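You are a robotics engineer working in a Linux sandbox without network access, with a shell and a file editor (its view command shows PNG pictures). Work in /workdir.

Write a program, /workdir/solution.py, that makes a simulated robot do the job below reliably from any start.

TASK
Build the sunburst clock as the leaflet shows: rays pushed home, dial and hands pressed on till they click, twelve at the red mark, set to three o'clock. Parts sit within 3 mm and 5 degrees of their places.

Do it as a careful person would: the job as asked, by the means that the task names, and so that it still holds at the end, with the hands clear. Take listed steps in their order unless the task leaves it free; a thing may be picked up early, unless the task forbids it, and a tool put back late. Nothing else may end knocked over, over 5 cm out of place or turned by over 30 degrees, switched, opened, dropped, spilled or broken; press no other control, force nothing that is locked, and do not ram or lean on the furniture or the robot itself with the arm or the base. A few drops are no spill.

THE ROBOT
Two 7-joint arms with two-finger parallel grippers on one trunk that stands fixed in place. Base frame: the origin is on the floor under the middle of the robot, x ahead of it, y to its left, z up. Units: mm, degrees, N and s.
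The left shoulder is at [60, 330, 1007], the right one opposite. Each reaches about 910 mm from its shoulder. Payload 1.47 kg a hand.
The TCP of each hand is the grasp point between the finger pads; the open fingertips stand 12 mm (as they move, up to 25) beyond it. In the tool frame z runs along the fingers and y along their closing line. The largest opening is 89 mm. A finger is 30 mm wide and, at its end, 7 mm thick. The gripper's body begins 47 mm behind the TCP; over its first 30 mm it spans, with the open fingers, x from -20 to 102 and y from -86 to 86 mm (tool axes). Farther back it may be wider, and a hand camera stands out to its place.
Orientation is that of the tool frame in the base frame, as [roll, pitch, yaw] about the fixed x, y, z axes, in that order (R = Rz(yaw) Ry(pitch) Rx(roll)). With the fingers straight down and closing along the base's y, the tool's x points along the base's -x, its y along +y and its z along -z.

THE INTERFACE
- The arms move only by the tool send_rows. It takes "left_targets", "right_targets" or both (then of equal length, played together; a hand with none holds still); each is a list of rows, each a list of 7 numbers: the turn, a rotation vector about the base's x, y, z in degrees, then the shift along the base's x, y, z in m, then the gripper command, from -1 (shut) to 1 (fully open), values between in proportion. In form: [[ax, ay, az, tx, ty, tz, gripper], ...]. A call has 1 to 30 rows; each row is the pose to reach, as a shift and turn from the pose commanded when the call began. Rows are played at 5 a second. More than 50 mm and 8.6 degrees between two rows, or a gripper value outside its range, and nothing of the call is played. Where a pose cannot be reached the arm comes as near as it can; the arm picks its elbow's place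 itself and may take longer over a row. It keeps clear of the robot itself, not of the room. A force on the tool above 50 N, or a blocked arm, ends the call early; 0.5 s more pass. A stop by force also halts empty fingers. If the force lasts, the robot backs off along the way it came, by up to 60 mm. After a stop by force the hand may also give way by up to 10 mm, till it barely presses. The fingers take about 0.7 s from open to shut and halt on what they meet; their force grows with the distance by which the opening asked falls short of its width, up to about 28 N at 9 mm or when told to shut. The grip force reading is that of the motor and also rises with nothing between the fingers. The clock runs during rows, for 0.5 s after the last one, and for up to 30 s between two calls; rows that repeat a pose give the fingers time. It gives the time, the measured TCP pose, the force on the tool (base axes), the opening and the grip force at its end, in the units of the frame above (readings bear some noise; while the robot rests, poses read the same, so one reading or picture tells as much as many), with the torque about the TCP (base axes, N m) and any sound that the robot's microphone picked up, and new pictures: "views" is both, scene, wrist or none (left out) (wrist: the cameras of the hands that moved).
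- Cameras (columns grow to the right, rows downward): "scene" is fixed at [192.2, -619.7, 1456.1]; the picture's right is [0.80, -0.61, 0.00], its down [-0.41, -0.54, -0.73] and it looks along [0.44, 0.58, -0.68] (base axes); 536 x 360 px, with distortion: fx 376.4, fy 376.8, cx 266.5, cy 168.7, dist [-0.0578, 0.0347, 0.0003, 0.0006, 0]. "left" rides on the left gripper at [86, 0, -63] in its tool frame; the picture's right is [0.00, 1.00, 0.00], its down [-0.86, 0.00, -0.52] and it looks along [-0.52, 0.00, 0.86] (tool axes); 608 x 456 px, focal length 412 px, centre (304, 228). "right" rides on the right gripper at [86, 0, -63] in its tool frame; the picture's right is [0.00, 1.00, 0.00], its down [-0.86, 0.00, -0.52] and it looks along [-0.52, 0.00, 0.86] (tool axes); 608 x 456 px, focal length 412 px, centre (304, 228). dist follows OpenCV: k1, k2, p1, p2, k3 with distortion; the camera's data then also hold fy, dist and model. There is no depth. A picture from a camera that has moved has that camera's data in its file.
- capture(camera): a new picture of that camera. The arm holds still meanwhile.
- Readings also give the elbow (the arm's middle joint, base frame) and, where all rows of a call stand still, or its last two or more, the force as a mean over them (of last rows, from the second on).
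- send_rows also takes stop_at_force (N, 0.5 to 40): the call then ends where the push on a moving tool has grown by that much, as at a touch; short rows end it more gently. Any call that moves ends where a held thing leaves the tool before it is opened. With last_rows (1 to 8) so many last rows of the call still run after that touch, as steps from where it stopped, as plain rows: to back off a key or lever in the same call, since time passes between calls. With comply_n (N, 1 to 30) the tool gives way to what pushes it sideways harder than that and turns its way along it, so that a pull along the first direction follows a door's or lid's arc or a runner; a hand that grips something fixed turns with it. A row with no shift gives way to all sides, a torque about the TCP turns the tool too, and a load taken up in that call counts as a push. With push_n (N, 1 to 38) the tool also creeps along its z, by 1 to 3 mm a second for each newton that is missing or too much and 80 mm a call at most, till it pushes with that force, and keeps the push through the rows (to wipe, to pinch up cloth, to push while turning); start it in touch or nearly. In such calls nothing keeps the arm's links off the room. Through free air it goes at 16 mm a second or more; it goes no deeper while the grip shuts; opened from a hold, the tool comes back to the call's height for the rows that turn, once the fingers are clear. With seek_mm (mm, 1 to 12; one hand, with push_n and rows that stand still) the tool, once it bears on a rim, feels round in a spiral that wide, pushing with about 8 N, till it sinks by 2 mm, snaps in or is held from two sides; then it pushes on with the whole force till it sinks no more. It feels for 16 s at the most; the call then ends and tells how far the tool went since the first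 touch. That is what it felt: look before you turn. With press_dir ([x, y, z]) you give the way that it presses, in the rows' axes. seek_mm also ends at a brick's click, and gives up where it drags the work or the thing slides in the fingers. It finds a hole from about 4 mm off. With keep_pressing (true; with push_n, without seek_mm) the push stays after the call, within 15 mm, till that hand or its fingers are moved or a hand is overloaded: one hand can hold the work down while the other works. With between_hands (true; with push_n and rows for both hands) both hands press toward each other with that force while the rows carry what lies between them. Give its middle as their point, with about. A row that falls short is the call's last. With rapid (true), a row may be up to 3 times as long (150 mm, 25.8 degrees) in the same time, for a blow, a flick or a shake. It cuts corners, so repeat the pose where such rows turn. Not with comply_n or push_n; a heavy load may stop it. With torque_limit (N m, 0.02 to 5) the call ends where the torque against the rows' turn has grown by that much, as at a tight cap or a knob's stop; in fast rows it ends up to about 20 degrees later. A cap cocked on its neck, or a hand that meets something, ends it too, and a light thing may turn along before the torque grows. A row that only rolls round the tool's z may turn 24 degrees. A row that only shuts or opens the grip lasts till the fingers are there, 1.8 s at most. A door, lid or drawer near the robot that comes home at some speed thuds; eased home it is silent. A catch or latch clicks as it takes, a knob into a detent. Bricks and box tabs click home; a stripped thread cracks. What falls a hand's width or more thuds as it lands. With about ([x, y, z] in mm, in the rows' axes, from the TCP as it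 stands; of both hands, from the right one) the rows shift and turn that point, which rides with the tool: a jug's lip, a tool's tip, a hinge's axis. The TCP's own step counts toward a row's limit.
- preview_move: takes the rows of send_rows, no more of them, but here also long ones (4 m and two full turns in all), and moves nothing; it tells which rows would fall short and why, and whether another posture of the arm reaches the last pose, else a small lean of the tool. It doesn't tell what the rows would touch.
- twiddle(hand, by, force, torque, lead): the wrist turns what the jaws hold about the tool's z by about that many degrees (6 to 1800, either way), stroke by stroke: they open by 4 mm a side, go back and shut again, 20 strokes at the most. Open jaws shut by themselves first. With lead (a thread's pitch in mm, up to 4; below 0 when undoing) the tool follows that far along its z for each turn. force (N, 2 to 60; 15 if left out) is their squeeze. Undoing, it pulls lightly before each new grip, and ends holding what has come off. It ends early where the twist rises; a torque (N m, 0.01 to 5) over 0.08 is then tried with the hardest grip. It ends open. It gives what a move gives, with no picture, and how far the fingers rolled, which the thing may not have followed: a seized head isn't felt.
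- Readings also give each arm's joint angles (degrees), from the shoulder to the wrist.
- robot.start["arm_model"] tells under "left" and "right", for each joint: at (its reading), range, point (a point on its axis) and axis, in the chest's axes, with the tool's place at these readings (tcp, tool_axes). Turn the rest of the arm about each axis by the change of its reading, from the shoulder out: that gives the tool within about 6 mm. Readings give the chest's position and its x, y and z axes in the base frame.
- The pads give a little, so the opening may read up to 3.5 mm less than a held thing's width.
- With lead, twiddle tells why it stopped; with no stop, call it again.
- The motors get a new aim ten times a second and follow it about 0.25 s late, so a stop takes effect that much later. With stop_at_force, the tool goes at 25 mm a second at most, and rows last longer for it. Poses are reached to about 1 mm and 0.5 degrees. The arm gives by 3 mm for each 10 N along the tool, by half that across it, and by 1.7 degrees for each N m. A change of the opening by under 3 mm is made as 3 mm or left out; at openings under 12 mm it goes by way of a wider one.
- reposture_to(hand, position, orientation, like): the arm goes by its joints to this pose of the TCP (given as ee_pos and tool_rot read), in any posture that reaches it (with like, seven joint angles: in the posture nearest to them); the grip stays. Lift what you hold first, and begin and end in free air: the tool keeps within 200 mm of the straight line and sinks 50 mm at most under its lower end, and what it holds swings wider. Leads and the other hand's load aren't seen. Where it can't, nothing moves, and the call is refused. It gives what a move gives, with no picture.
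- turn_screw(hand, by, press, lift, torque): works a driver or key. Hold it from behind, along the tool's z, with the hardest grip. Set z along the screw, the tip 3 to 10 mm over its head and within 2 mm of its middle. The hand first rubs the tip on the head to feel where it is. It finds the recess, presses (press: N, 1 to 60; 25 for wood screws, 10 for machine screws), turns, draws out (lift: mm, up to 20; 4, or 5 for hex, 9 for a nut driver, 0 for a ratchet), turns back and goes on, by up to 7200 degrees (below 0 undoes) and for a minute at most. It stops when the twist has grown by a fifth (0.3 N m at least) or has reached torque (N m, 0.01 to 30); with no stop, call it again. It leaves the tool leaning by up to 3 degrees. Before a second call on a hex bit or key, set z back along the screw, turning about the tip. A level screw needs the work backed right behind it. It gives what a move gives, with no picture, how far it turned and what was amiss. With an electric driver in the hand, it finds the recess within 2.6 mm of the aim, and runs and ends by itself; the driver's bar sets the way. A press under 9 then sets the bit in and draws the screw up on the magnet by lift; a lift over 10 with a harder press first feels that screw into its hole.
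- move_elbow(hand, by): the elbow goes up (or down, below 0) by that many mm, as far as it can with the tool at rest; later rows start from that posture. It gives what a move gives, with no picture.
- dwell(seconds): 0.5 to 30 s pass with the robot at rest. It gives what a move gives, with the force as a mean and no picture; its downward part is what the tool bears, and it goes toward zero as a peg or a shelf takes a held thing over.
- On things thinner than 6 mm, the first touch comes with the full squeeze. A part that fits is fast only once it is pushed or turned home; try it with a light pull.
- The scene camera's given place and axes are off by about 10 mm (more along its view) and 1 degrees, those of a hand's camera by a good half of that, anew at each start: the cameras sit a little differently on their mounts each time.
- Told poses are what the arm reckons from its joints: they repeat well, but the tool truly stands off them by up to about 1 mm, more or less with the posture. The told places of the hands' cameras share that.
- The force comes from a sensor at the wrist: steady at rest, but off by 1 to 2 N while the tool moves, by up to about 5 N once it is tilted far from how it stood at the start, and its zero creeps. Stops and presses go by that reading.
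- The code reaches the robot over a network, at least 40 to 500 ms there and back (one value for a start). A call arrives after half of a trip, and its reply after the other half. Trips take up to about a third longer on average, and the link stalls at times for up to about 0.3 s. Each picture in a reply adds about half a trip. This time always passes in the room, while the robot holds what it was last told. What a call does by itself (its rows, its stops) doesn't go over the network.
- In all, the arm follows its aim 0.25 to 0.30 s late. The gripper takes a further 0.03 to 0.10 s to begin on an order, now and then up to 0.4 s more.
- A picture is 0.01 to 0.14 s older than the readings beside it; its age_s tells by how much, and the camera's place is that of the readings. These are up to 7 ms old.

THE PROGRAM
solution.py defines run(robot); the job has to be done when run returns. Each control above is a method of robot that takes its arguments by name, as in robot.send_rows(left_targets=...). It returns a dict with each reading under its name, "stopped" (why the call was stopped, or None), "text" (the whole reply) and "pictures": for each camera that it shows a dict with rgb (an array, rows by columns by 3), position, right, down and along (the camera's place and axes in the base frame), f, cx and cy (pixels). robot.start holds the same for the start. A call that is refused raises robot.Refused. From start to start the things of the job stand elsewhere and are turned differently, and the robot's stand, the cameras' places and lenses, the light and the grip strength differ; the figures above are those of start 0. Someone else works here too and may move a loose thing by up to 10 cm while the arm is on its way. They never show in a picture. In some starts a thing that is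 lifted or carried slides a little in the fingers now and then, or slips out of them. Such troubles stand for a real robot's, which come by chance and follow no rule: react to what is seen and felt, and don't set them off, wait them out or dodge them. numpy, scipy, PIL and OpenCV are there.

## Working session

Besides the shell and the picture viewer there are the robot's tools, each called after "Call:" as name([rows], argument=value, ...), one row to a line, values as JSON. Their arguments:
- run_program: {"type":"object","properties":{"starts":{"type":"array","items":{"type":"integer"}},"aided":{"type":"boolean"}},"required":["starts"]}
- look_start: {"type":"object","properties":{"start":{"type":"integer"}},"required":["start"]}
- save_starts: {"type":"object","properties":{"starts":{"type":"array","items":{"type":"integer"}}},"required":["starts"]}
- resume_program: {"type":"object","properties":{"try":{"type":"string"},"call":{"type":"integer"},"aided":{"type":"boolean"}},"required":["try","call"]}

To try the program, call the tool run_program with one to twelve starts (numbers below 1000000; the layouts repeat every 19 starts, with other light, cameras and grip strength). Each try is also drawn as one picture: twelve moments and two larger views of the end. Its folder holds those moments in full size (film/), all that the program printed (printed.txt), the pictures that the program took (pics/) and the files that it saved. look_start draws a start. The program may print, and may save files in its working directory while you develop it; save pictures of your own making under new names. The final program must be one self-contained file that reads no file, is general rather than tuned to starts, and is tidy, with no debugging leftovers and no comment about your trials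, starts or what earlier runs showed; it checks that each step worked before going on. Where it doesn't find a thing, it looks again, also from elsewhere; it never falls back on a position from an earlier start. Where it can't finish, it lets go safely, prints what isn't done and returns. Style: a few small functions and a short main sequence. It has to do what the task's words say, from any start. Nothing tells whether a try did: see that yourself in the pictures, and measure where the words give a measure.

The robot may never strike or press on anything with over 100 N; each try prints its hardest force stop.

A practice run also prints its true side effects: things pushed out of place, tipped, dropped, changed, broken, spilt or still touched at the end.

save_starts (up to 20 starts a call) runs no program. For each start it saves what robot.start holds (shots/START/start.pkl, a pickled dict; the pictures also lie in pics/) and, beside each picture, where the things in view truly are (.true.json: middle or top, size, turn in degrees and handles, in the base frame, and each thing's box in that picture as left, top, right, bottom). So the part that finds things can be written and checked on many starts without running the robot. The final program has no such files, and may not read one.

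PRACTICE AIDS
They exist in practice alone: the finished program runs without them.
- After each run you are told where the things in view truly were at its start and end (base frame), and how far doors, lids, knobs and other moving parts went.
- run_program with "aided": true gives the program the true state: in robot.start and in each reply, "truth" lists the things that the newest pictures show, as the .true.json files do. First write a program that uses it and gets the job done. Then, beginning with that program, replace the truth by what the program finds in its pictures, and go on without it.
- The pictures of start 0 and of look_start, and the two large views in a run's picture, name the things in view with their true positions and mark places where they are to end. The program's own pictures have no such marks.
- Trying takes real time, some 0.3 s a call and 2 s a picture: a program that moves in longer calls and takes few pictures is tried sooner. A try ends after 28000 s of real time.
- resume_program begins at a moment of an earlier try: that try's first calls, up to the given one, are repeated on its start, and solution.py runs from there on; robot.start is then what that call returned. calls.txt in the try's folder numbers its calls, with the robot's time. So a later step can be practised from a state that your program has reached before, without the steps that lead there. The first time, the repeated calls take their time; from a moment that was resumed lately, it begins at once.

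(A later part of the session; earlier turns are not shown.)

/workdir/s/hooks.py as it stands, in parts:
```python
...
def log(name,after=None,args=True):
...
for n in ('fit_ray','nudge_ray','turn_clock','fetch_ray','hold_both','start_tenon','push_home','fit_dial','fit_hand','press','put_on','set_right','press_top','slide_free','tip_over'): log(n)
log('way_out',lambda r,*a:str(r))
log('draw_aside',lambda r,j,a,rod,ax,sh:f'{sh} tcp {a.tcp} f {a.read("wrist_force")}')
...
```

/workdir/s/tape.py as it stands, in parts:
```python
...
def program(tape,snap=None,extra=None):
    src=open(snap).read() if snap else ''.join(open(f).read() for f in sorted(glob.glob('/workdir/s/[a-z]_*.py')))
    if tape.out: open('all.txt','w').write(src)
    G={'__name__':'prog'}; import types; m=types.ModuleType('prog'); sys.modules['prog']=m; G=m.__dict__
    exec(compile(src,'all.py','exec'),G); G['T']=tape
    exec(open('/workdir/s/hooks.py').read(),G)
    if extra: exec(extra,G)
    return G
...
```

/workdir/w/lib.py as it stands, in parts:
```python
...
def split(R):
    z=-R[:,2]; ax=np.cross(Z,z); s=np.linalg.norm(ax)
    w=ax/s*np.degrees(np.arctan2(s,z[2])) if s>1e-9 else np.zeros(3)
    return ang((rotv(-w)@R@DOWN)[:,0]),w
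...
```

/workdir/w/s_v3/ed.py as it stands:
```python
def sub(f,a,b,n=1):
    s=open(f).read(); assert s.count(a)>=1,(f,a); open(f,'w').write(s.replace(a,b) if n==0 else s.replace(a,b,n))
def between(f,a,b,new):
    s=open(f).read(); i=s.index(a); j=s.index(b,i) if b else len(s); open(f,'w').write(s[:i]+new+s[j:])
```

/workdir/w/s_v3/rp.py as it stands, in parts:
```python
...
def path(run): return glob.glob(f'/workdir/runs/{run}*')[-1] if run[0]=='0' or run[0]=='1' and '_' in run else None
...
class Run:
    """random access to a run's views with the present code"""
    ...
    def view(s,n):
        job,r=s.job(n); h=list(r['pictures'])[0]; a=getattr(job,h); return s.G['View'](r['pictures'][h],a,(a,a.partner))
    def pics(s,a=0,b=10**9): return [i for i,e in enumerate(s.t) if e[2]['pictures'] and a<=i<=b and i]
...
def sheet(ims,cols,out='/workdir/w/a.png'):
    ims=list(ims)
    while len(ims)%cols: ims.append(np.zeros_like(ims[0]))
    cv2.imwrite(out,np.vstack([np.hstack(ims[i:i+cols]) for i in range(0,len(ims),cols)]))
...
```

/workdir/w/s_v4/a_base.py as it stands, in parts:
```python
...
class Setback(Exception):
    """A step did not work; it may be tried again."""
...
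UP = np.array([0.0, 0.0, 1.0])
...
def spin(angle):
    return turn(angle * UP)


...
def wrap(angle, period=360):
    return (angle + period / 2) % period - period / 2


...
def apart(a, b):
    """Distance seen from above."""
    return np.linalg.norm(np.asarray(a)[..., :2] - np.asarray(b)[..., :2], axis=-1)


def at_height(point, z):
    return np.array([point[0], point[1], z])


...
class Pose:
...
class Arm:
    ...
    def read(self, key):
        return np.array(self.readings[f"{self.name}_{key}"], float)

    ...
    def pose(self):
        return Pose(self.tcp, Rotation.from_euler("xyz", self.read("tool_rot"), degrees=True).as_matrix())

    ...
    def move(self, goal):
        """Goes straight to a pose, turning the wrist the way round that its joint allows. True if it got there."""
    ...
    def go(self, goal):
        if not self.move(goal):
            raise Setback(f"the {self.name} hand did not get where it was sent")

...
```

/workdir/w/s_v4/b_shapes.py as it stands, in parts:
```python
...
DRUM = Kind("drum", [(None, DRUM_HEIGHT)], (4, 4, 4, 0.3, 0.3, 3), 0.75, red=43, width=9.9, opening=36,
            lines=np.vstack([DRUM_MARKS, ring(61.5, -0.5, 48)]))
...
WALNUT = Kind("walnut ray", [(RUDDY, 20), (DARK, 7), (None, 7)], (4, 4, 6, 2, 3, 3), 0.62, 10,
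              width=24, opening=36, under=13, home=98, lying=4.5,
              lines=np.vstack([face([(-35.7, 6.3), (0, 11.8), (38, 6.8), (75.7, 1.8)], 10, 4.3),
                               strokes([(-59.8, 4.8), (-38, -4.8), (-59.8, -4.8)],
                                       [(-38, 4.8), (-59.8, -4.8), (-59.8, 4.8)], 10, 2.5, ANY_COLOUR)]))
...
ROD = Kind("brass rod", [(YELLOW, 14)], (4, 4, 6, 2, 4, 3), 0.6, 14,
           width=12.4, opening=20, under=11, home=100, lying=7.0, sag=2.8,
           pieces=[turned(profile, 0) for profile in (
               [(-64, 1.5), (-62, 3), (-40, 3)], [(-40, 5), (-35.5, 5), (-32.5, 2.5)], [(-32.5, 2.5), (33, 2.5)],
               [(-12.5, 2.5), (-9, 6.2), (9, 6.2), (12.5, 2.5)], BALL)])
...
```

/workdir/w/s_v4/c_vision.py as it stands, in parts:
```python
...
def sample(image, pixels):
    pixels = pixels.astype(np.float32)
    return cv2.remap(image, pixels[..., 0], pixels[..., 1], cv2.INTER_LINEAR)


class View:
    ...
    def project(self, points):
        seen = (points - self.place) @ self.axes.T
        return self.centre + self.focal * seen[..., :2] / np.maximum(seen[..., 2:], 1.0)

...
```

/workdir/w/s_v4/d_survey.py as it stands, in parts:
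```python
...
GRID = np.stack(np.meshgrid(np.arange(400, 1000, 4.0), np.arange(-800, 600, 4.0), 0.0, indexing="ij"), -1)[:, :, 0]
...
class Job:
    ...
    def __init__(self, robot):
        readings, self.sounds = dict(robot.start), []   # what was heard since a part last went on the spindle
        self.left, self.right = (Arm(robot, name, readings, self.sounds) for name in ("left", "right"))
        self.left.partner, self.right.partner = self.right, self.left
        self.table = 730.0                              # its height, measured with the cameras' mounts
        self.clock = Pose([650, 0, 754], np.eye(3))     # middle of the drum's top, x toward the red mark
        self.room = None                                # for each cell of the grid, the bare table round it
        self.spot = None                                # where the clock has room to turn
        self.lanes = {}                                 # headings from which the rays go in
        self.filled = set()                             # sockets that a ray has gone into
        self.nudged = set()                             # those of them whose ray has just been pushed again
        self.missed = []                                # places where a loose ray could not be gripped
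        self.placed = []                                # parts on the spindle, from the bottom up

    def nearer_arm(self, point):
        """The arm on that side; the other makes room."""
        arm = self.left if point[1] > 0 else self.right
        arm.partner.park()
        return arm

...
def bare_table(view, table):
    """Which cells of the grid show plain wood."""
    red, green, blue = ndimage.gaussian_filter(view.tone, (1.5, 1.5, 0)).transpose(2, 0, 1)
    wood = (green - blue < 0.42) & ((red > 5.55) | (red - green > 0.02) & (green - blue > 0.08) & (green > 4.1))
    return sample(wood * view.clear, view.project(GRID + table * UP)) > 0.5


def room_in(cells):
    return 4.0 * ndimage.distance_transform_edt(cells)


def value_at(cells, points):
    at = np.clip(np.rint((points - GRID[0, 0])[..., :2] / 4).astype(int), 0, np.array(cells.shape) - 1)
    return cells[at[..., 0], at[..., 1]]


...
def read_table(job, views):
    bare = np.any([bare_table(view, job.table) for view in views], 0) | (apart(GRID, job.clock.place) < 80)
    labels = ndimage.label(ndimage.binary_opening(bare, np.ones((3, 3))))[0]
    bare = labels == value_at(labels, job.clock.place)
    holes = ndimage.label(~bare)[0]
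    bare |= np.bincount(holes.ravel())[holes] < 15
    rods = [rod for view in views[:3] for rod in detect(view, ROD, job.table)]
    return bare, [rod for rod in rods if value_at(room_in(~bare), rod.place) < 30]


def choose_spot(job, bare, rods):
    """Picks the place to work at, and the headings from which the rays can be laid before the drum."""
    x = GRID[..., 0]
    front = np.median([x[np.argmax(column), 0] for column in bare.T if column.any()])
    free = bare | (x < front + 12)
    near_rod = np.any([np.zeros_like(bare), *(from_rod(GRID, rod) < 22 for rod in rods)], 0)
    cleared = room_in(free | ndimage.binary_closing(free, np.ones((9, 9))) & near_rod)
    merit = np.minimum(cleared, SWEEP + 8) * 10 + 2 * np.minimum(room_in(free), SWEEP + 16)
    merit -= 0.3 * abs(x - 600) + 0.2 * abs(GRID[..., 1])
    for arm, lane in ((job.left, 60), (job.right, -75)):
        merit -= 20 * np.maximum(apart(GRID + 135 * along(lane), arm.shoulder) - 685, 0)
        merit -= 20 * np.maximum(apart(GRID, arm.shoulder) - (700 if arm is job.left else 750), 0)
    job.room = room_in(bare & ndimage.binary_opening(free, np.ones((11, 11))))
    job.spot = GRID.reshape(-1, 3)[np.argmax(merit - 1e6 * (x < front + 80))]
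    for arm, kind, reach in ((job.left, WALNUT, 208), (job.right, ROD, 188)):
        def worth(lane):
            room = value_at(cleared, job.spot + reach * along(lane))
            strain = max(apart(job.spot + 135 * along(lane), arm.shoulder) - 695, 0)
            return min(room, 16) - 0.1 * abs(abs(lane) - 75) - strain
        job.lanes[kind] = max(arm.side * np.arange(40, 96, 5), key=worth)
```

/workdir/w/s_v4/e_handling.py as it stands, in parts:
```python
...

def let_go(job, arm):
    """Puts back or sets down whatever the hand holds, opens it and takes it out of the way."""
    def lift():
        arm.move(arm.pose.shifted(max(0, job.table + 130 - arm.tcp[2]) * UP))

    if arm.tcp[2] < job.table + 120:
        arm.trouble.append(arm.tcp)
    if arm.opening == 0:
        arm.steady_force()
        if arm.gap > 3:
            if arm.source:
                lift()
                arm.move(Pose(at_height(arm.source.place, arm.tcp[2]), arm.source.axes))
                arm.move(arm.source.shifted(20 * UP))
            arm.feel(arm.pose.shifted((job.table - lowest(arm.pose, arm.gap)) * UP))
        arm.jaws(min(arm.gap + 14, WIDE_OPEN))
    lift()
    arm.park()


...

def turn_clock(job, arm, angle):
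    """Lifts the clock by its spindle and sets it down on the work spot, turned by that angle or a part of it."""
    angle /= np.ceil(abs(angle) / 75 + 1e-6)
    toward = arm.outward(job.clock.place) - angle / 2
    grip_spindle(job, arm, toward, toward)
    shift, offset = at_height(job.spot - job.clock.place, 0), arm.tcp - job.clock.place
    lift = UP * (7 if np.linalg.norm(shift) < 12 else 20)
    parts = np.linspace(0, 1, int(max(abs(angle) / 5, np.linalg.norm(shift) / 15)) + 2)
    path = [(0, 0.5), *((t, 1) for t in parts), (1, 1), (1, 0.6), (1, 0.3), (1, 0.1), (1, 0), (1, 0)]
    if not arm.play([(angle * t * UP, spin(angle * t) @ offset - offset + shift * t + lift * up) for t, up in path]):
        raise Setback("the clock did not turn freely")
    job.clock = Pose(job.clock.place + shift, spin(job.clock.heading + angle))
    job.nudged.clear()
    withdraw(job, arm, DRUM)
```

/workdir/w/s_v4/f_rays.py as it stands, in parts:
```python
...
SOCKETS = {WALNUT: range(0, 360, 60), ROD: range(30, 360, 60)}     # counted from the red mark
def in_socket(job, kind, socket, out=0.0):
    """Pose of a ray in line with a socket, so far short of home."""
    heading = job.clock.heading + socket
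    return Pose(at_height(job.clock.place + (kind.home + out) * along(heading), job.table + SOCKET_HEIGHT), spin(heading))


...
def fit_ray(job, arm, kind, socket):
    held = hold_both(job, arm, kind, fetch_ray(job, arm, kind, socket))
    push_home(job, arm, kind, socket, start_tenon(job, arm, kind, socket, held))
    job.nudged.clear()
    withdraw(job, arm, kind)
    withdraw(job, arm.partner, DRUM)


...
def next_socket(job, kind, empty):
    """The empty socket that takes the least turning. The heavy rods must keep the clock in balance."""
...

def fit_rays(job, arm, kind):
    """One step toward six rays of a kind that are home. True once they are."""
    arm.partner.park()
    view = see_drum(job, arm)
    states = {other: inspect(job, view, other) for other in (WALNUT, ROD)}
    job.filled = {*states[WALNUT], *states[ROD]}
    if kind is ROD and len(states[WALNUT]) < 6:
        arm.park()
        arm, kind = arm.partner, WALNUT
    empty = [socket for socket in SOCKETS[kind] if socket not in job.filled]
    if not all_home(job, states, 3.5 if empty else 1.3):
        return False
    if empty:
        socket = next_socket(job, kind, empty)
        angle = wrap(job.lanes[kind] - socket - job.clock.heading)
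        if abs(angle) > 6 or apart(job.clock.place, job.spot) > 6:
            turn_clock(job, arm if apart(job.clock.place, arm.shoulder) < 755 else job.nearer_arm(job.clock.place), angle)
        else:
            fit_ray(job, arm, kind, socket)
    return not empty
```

```bash
cd /workdir/s; cat rp.py | head -50; cat > t29.py <<'E'
from rp import *
import re
from scipy import ndimage
ims=[]
for run in sys.argv[1:]:
    R=Run(run); G=R.G; globals().update({k:v for k,v in G.items() if k[0]!='_' and k not in('R','G','run','np','sys')})
    txt=open(R.d+'/log.txt').read(); n=int(re.search(r'(\d+) choose_spot',txt)[1]); ns=R.pics(0,n)[-6:-1]
    job,_=R.job(n); job.clock=[p for k,p in map(tpose,R.T.truth) if k is DRUM][0]
    vs_=[R.view(i) for i in ns]
    bare,rods=read_table(job,vs_); choose_spot(job,bare,rods)
    x=GRID[...,0]; fr=[x[np.argmax(c),0] if c.any() else 0 for c in bare.T]
    print(run,int(run.split('start')[1])%19,job.spot[:2],list(job.lanes.values()),'front at y=-300..200:',[int(fr[(y+800)//4]) for y in range(-300,201,50)])
    im=sample(vs_[0].rgb,vs_[0].project(GRID+job.table*UP)); im[~bare]*=[1,0.6,0.6]
    im=np.ascontiguousarray(im[::-1,::-1][40:,75:260].astype(np.uint8))
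    ims.append(cv2.resize(im,None,fx=2,fy=2,interpolation=0))
sheet(ims,4)
E
python t29.py 031_start95 031_start96 031_start97 028_start3 031_start99 032_start100 031_start101 031_start102 028_start8 031_start104 028_start10 028_start11 031_start107 031_start108 031_start109 032_start111 2>&1 | tail -20
```

```text
"""replay a run offline: from rp import *; G=replay('019',last)"""
import tape,glob,io,contextlib,sys,numpy as np,cv2
def path(run): return glob.glob(f'/workdir/runs/{run}*')[-1] if run[0]=='0' or run[0]=='1' and '_' in run else None
def replay(run,last=10**9,old=True,quiet=True,extra=None):
    d=sorted(glob.glob(f'/workdir/runs/{run}*'))[-1]
    with contextlib.redirect_stdout(io.StringIO() if quiet else sys.stdout):
        return tape.go(None,d+'/tape.pkl',10**9,last,extra,d+'/all.txt' if old else None)
class Run:
    """random access to a run's views with the present code"""
    def __init__(s,run):
        import re,types
        s.d=sorted(glob.glob(f'/workdir/runs/{run}*'))[-1]; s.t=tape.read(s.d+'/tape.pkl')
        s.T=types.SimpleNamespace(out=None,n=0,truth=None); s.G=tape.program(s.T)
        txt=open(s.d+('/log.txt' if glob.glob(s.d+'/log.txt') else '/printed.txt')).read()
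        s.mount={m[0]:np.array(eval(m[2])) for m in re.findall(r'calibrate (\w+) table (\S+) mount (.*)',txt)}
    def job(s,n):
        import types
        r=tape.unpack(s.t[n][2]); job=s.G['Job'](types.SimpleNamespace(start=r)); s.T.truth=r.get('truth'); s.T.n=n
        for a in (job.left,job.right): a.mount=s.mount.get(a.name,np.zeros(6))
        return job,r
    def view(s,n):
        job,r=s.job(n); h=list(r['pictures'])[0]; a=getattr(job,h); return s.G['View'](r['pictures'][h],a,(a,a.partner))
    def pics(s,a=0,b=10**9): return [i for i,e in enumerate(s.t) if e[2]['pictures'] and a<=i<=b and i]
def draw(v,items=(),sc=1,crop=None,gamma=.7):
    im=(v.rgb/255)**gamma*255
    im=cv2.resize(im.clip(0,255)[:,:,::-1].astype(np.uint8),None,fx=sc,fy=sc,interpolation=cv2.INTER_CUBIC); U=[]
    for kind,pose in items:
        uv=(v.trace(v.outline(kind,pose),pose)[0]+.5)*sc-.5; U.append(uv)
        for q in uv: cv2.circle(im,tuple(int(round(a*16)) for a in q),12,(255,255,0),-1,cv2.LINE_AA,4)
    if crop:
        c=(np.vstack(U).min(0)+np.vstack(U).max(0))/2; im=cv2.getRectSubPix(im,crop,tuple(map(float,c)))
    return im
def sheet(ims,cols,out='/workdir/w/a.png'):
    ims=list(ims)
    while len(ims)%cols: ims.append(np.zeros_like(ims[0]))
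    cv2.imwrite(out,np.vstack([np.hstack(ims[i:i+cols]) for i in range(0,len(ims),cols)]))
if __name__=='__main__':
    R=Run(sys.argv[1]); ns=[int(a) for a in sys.argv[2:]]
    if len(ns)==2 and ns[1]<0: ns=R.pics(ns[0],-ns[1])
    ims=[]
    for n in ns:
        im=draw(R.view(n),sc=1 if len(ns)<=3 else .75); cv2.putText(im,str(n),(5,22),0,.7,(0,0,255),2); ims.append(im)
    sheet(ims,min(len(ims),4))
  40 choose_spot [600.   0.   0.] walnut ray:55 brass rod:-75
031_start101 6 [600.   0.] [np.int64(55), np.int64(-75)] front at y=-300..200: [480, 480, 480, 480, 480, 480, 480, 480, 480, 480, 480]
  36 choose_spot [600.   0.   0.] walnut ray:75 brass rod:-75
031_start102 7 [600.   0.] [np.int64(75), np.int64(-75)] front at y=-300..200: [480, 480, 480, 480, 480, 476, 476, 476, 476, 464, 476]
  35 choose_spot [600.   0.   0.] walnut ray:75 brass rod:-75
028_start8 8 [600.   0.] [np.int64(75), np.int64(-75)] front at y=-300..200: [480, 480, 476, 472, 476, 476, 476, 428, 448, 464, 460]
  40 choose_spot [608. -88.   0.] walnut ray:55 brass rod:-75
031_start104 9 [608. -88.] [np.int64(55), np.int64(-75)] front at y=-300..200: [528, 528, 512, 516, 520, 524, 516, 504, 516, 528, 512]
  35 choose_spot [600.   0.   0.] walnut ray:75 brass rod:-75
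028_start10 10 [600.   0.] [np.int64(75), np.int64(-75)] front at y=-300..200: [468, 480, 452, 472, 452, 464, 460, 432, 436, 464, 468]
  36 choose_spot [ 596. -104.    0.] walnut ray:55 brass rod:-75
028_start11 11 [ 596. -104.] [np.int64(55), np.int64(-75)] front at y=-300..200: [480, 476, 476, 476, 476, 476, 476, 476, 476, 476, 480]
  40 choose_spot [600. -32.   0.] walnut ray:60 brass rod:-75
031_start107 12 [600. -32.] [np.int64(60), np.int64(-75)] front at y=-300..200: [480, 480, 480, 468, 480, 480, 464, 468, 432, 472, 472]
  37 choose_spot [600.   0.   0.] walnut ray:50 brass rod:-75
031_start108 13 [600.   0.] [np.int64(50), np.int64(-75)] front at y=-300..200: [480, 480, 480, 480, 480, 480, 476, 476, 480, 480, 476]
  40 choose_spot [600. -40.   0.] walnut ray:60 brass rod:-75
031_start109 14 [600. -40.] [np.int64(60), np.int64(-75)] front at y=-300..200: [480, 480, 480, 480, 480, 480, 476, 476, 480, 476, 476]
  42 choose_spot [600. -64.   0.] walnut ray:55 brass rod:-75
032_start111 16 [600. -64.] [np.int64(55), np.int64(-75)] front at y=-300..200: [476, 480, 480, 476, 480, 480, 476, 476, 480, 476, 476]
```

View /workdir/w/a.png

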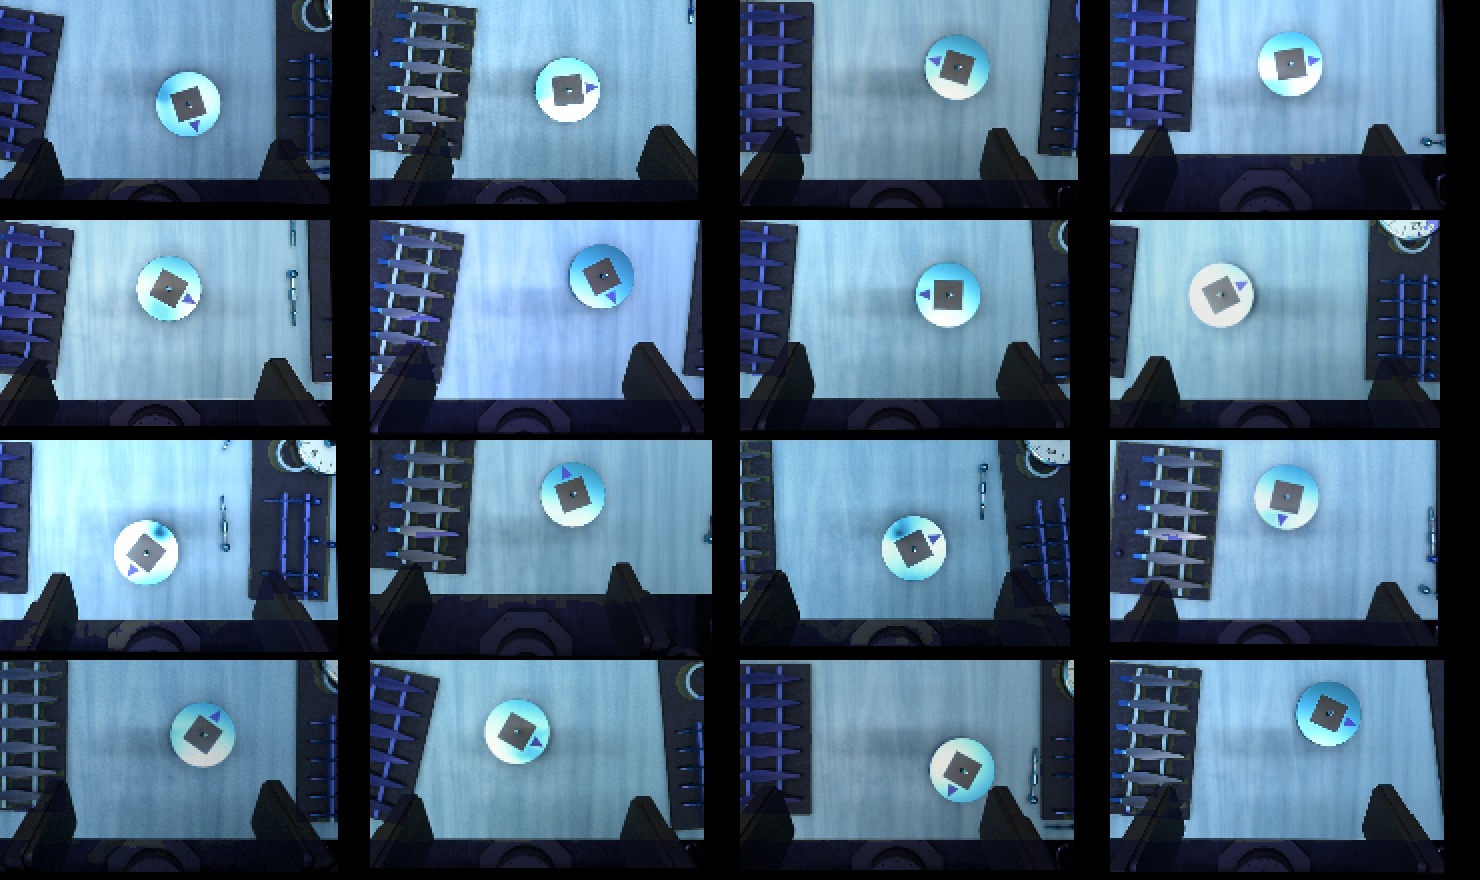

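```bash
cd /workdir; head -c 700 runs/035_start119/calls.txt; echo; grep -n -iE "short|stop|block" runs/035_start119/calls.txt | head -20 | cut -c1-260; grep -n -B6 "did not get" runs/034_start99/log.txt | cut -c1-250; grep -c "did not get" runs/03[12]*/log.txt runs/028*/log.txt | grep -v ":0"
```

```text
1 2.9 s send_rows
2 7.6 s send_rows
3 9.6 s send_rows
4 11.5 s reposture_to
5 12.4 s send_rows
6 16.3 s send_rows
7 17.3 s send_rows
8 20.3 s send_rows
9 21.2 s send_rows
10 24.0 s send_rows
11 24.9 s send_rows
12 26.6 s send_rows
13 27.5 s send_rows
14 30.0 s send_rows
15 31.7 s send_rows
16 34.0 s send_rows
17 35.7 s send_rows
18 39.7 s send_rows
19 44.6 s send_rows
20 45.5 s send_rows
21 47.9 s send_rows
22 48.8 s send_rows
23 51.0 s send_rows
24 51.9 s send_rows
25 53.7 s send_rows
26 54.6 s send_rows
27 56.3 s send_rows
28 57.2 s send_rows
29 62.4 s send_rows
30 66.2 s send_rows
31 67.2 s send_rows
32 69.4 s send_rows
33 70.3 s send_rows
34 72.7 s send_rows
35 73.6 s send_rows
36 75.5 s
163-287 fit_ray  left walnut ray 300
164-287 fetch_ray  left walnut ray 300
165-  291 find walnut ray  <[748.1 245.1 751.2] h-97.3 t[-0.2 -0. ] s0.88> err [-0.2  0.1 -0.8] -0.3
166-    293 see walnut ray <[748.2 245.2 751.8] h-97.3 t[ 0.2 -0.3] s0.85> moved [-0.   0.1  0.6] err [-0.3  0.2 -0.2] -0.3
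167-  295 close_on left walnut ray gap 23.9 off [ 0.   0.3 -0.1] tilt [ 0.3 -0.1] j [  8  59  -2  59   2  62 -91]
168-    297 ! stopped in row 4 (left hand): the held thing left the tool; the commanded p  
169:Trying again: the left hand did not get where it was sent
runs/031_start102/log.txt:1
runs/031_start108/log.txt:1
runs/031_start111/log.txt:10
runs/031_start97/log.txt:1
runs/031_start99/log.txt:1
runs/028_start17/log.txt:1
```

```bash
cd /workdir/s; cat > /tmp/e.py <<'E'
import sys; sys.path.insert(0,'/workdir/s')
from ed import *
sub('d_survey.py','''        self.room = None ''','''        self.front = 0.0                                # x of the table's front edge
        self.room = None ''')
sub('d_survey.py','''def room_in(cells):''','''def front_edge(view, table):
    """Where the picture turns from dark floor to bright table."""
    strip = GRID[:50, abs(GRID[0, :, 1]) < 120] + table * UP
    steps = np.diff(sample(view.rgb, view.project(strip)).mean(2), axis=0)
    return strip[np.argmax(np.median(steps, 1)) + 1, 0, 0]


def room_in(cells):''')
sub('d_survey.py','''    bare = np.any([bare_table(view, job.table) for view in views], 0) | (apart(GRID, job.clock.place) < 80)
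''','''    job.front = front_edge(views[0], job.table)
    bare = np.any([bare_table(view, job.table) for view in views], 0) | (apart(GRID, job.clock.place) < 80)
    bare &= GRID[..., 0] >= job.front
''')
sub('d_survey.py','''    front = np.median([x[np.argmax(column), 0] for column in bare.T if column.any()])
    free = bare | (x < front + 12)
''','''    free = bare | (x < job.front + 12)
''')
sub('d_survey.py','''(x < front + 80)''','''(x < job.front + 80)''')
sub('f_rays.py','''def fit_rays(job, arm, kind):''','''def way_to_rest(job):
    """The shift and turn after which the table bears every rod's ball, no ray lies on a mat and all is in reach."""
    def fault(shift, angle, margin):
        balls, tips = (np.array([in_socket(job, kind, socket + angle)([end, 0, 0]) for socket in SOCKETS[kind]]) + shift
                       for kind, end in ((ROD, 41), (WALNUT, 72)))
        ends = np.vstack([balls, tips])
        cramped = np.maximum(margin - value_at(job.room, ends[ends[:, 0] > job.front + 12]), 0).sum()
        strain = max(apart(job.clock.place + shift, job.left.shoulder) - 700 + margin, 0)
        return 5 * max(job.front + margin - balls[:, 0].min(), 0) + cramped + strain

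    shifts = [np.array([x, y, 0.0]) for x in range(0, 90, 5) for y in range(-60, 61, 10)]
    shift, angle = min(product(shifts, range(-30, 31, 10)),
                       key=lambda way: fault(*way, 10) + np.linalg.norm(way[0]) / 10 + abs(way[1]) / 10)
    return (shift, angle) if fault(shift, angle, 2) < fault(0, 0, 2) else None


def fit_rays(job, arm, kind):''')
between('f_rays.py','''    if empty:
        socket = next_socket''','''    return not empty''','''    if empty:
        socket = next_socket(job, kind, empty)
        angle = wrap(job.lanes[kind] - socket - job.clock.heading)
        if abs(angle) > 6 or apart(job.clock.place, job.spot) > 6:
            turn_clock(job, arm, job.spot, angle)
        else:
            fit_ray(job, arm, kind, socket)
        return False
    way = kind is ROD and way_to_rest(job)
    if way:
        turn_clock(job, arm, job.clock.place + way[0], way[1])
''')
sub('f_rays.py','''    return not empty''','''    return not way''')
sub('e_handling.py','''def turn_clock(job, arm, angle):
    """Lifts the clock by its spindle and sets it down on the work spot, turned by that angle or a part of it."""
''','''def turn_clock(job, arm, spot, angle):
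    """Lifts the clock by its spindle and sets it down on a spot, turned by that angle or a part of it."""
    if apart(job.clock.place, arm.shoulder) > 755:
        arm = job.nearer_arm(job.clock.place)
''')
sub('e_handling.py','''at_height(job.spot - job.clock.place, 0)''','''at_height(spot - job.clock.place, 0)''')
sub('a_base.py','''            raise Setback(f"the {self.name} hand did not get where it was sent")''','''            raise Setback(self.readings["stopped"] or f"the {self.name} hand did not get where it was sent")''')
sub('z_main.py','''        let_go(job, arm)
    print("Not''','''        let_go(job, arm)
        arm.move(Pose([400, 170 * arm.side, 1050], arm.pose.axes))
    print("Not''')
E
cat ed.py; python /tmp/e.py; tail -32 f_rays.py
```

```text
def sub(f,a,b,n=1):
    s=open(f).read(); assert s.count(a)>=1,(f,a); open(f,'w').write(s.replace(a,b) if n==0 else s.replace(a,b,n))
def between(f,a,b,new):
    s=open(f).read(); i=s.index(a); j=s.index(b,i) if b else len(s); open(f,'w').write(s[:i]+new+s[j:])
        return 5 * max(job.front + margin - balls[:, 0].min(), 0) + cramped + strain

    shifts = [np.array([x, y, 0.0]) for x in range(0, 90, 5) for y in range(-60, 61, 10)]
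    shift, angle = min(product(shifts, range(-30, 31, 10)),
                       key=lambda way: fault(*way, 10) + np.linalg.norm(way[0]) / 10 + abs(way[1]) / 10)
    return (shift, angle) if fault(shift, angle, 2) < fault(0, 0, 2) else None


def fit_rays(job, arm, kind):
    """One step toward six rays of a kind that are home. True once they are."""
    arm.partner.park()
    view = see_drum(job, arm)
    states = {other: inspect(job, view, other) for other in (WALNUT, ROD)}
    job.filled = {*states[WALNUT], *states[ROD]}
    if kind is ROD and len(states[WALNUT]) < 6:
        arm.park()
        arm, kind = arm.partner, WALNUT
    empty = [socket for socket in SOCKETS[kind] if socket not in job.filled]
    if not all_home(job, states, 3.5 if empty else 1.3):
        return False
    if empty:
        socket = next_socket(job, kind, empty)
        angle = wrap(job.lanes[kind] - socket - job.clock.heading)
        if abs(angle) > 6 or apart(job.clock.place, job.spot) > 6:
            turn_clock(job, arm, job.spot, angle)
        else:
            fit_ray(job, arm, kind, socket)
        return False
    way = kind is ROD and way_to_rest(job)
    if way:
        turn_clock(job, arm, job.clock.place + way[0], way[1])
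    return not way
```

```bash
cd /workdir/s; cat > /tmp/e.py <<'E'
import sys; sys.path.insert(0,'/workdir/s')
from ed import *
between('f_rays.py','def way_to_rest','def fit_rays','''def way_to_rest(job):
    """The shift and turn after which the table bears every rod's ball and no ray lies on a mat, if they are needed."""
    stars = {angle: np.array([in_socket(job, kind, socket + angle)([end, 0, 0])
                              for kind, end in ((ROD, 41), (WALNUT, 72)) for socket in SOCKETS[kind]])
             for angle in range(-30, 31, 10)}

    def fault(shift, angle, margin):
        ends = stars[angle] + shift
        overhang = max(job.front + margin - ends[:6, 0].min(), 0)
        cramped = np.maximum(margin - value_at(job.room, ends[ends[:, 0] > job.front + 12]), 0).sum()
        return 5 * overhang + cramped + max(apart(job.clock.place + shift, job.left.shoulder) - 710 + margin, 0)

    shifts = [np.array([x, y, 0.0]) for x in range(0, 90, 5) for y in range(-60, 61, 10)]
    way = min(product(shifts, stars), key=lambda way: fault(*way, 10) + (np.linalg.norm(way[0]) + abs(way[1])) / 10)
    return way if fault(*way, 2) < fault(0, 0, 2) - 3 else None


''')
E
python /tmp/e.py; cat > t30.py <<'E'
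from rp import *
import re,time
from scipy import ndimage
ims=[]
for run in sys.argv[1:]:
    R=Run(run); G=R.G; globals().update({k:v for k,v in G.items() if k[0]!='_' and k not in('R','G','run','np','sys')})
    txt=open(R.d+'/log.txt').read(); n=int(re.search(r'(\d+) choose_spot',txt)[1]); ns=R.pics(0,n)[-6:-1]
    job,_=R.job(n); job.clock=[p for k,p in map(tpose,R.T.truth) if k is DRUM][0]
    vs_=[R.view(i) for i in ns]
    bare,rods=read_table(job,vs_)
    with contextlib.redirect_stdout(io.StringIO()): choose_spot(job,bare,rods)
    job.clock=Pose(at_height(job.spot,754),spin(job.lanes[ROD]-30)); t=time.time(); w=way_to_rest(job)
    if w: job.clock=Pose(job.clock.place+w[0],spin(job.clock.heading+w[1]))
    print(int(run.split('start')[1])%19,job.front,job.spot[:2],[int(a) for a in job.lanes.values()],w,'then',way_to_rest(job),'reach %.0f'%apart(job.clock.place,job.left.shoulder))
    im=sample(vs_[0].rgb,vs_[0].project(GRID+job.table*UP))[...,::-1]; im=cv2.resize(im.astype(np.uint8),None,fx=2,fy=2)
    for k,e in((ROD,41),(WALNUT,76)):
        for s in SOCKETS[k]:
            q=[((p-GRID[0,0])[1::-1]/2+.5).astype(int) for p in(job.clock.place,in_socket(job,k,s)([e,0,0]))]; cv2.line(im,*map(tuple,q),(0,0,255) if k is ROD else (255,0,0),1)
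    ims.append(np.ascontiguousarray(im[::-1,::-1][80:,150:520]))
sheet(ims,4)
E
python t30.py 031_start95 031_start96 031_start97 028_start3 031_start99 032_start100 031_start101 031_start102 028_start8 031_start104 028_start10 028_start11 031_start107 031_start108 031_start109 028_start15 032_start111 028_start17 2>&1 | tail -20
```

```text
0 484.0 [600.   0.] [50, -75] (array([25.,  0.,  0.]), -10) then None reach 654
1 480.0 [600. -88.] [55, -75] (array([20.,  0.,  0.]), -10) then None reach 699
2 480.0 [600. -44.] [60, -75] (array([20.,  0.,  0.]), -10) then None reach 673
3 532.0 [612. -64.] [60, -75] (array([60., 40.,  0.]), -20) then None reach 707
4 480.0 [600. -24.] [55, -75] (array([20.,  0.,  0.]), -10) then None reach 663
5 480.0 [600. -56.] [50, -75] (array([20.,  0.,  0.]), -10) then None reach 680
6 484.0 [600.   0.] [55, -75] (array([25.,  0.,  0.]), -10) then None reach 654
7 480.0 [600.   0.] [75, -75] (array([20.,  0.,  0.]), -10) then None reach 650
8 480.0 [600.   0.] [75, -75] (array([20.,  0.,  0.]), -10) then None reach 650
9 532.0 [612. -84.] [55, -75] (array([60., 30.,  0.]), -20) then None reach 722
10 484.0 [600.   0.] [75, -75] (array([25.,  0.,  0.]), -10) then None reach 654
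11 480.0 [ 596. -104.] [55, -75] (array([25., 20.,  0.]), -10) then None reach 697
12 484.0 [600. -32.] [60, -75] (array([25.,  0.,  0.]), -10) then None reach 671
13 480.0 [600.   0.] [50, -75] (array([20.,  0.,  0.]), -10) then None reach 650
14 480.0 [600. -40.] [60, -75] (array([20.,  0.,  0.]), -10) then None reach 671
15 484.0 [ 596. -104.] [60, -75] (array([30., 30.,  0.]), -10) then None reach 695
16 484.0 [600. -64.] [55, -75] (array([25.,  0.,  0.]), -10) then None reach 689
17 480.0 [600.   0.] [75, -75] (array([20.,  0.,  0.]), -10) then None reach 650
```

View /workdir/w/a.png

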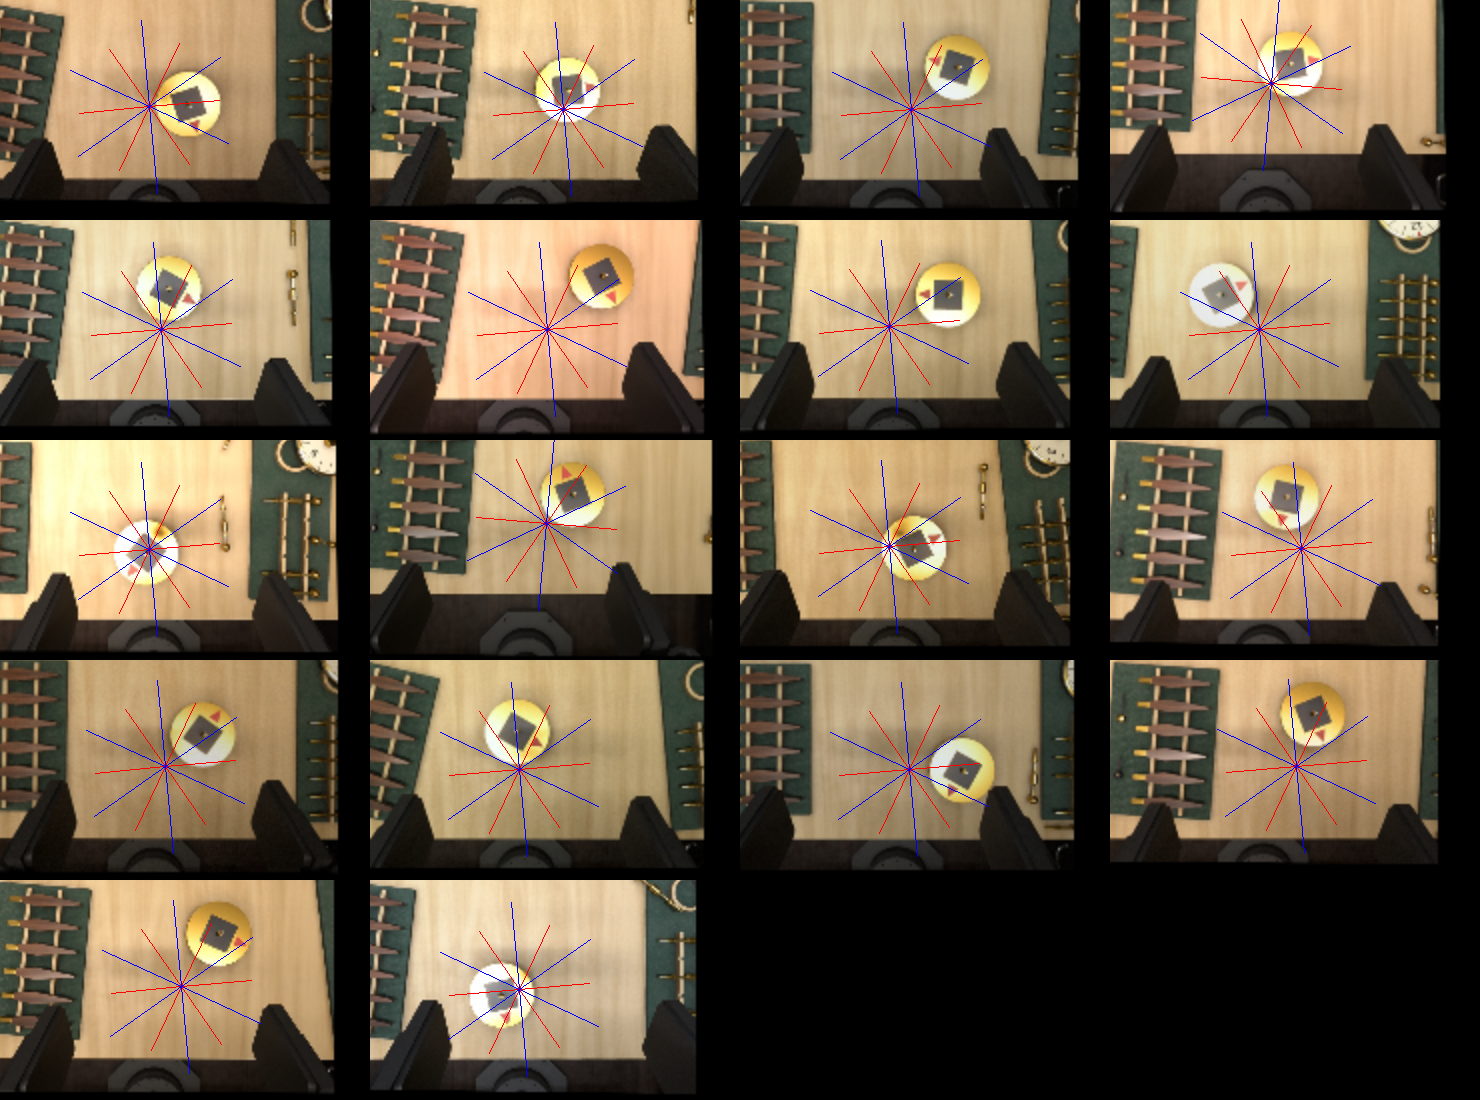

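```bash
cd /workdir/s; cat > /tmp/e.py <<'E'
import sys; sys.path.insert(0,'/workdir/s')
from ed import *
sub('f_rays.py','range(-30, 31, 10)}','range(-30, 31, 5)}')
sub('f_rays.py','fault(*way, 10) +','fault(*way, 7) +')
sub('f_rays.py','fault(*way, 2) < fault(0, 0, 2) - 3','fault(*way, 1) < fault(0, 0, 1) - 3')
sub('hooks.py',"log('way_out',","log('way_to_rest',lambda r,*a:str(r))\nlog('way_out',")
E
python /tmp/e.py; python t30.py 028_start3 031_start104 028_start11 031_start95; cp /workdir/dev_wrapper.txt /workdir/solution.py; python -c "print([(n,n%19) for n in range(114,153)])"
```

```text
  36 way_to_rest (array([50., 30.,  0.]), -15)
  36 way_to_rest None
3 532.0 [612. -64.] [60, -75] (array([50., 30.,  0.]), -15) then None reach 703
  40 way_to_rest (array([50., 30.,  0.]), -15)
  40 way_to_rest None
9 532.0 [612. -84.] [55, -75] (array([50., 30.,  0.]), -15) then None reach 714
  36 way_to_rest (array([15.,  0.,  0.]), -15)
  36 way_to_rest None
11 480.0 [ 596. -104.] [55, -75] (array([15.,  0.,  0.]), -15) then None reach 701
  36 way_to_rest (array([15.,  0.,  0.]), -15)
  36 way_to_rest None
0 484.0 [600.   0.] [50, -75] (array([15.,  0.,  0.]), -15) then None reach 646
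[(114, 0), (115, 1), (116, 2), (117, 3), (118, 4), (119, 5), (120, 6), (121, 7), (122, 8), (123, 9), (124, 10), (125, 11), (126, 12), (127, 13), (128, 14), (129, 15), (130, 16), (131, 17), (132, 18), (133, 0), (134, 1), (135, 2), (136, 3), (137, 4), (138, 5), (139, 6), (140, 7), (141, 8), (142, 9), (143, 10), (144, 11), (145, 12), (146, 13), (147, 14), (148, 15), (149, 16), (150, 17), (151, 18), (152, 0)]
```

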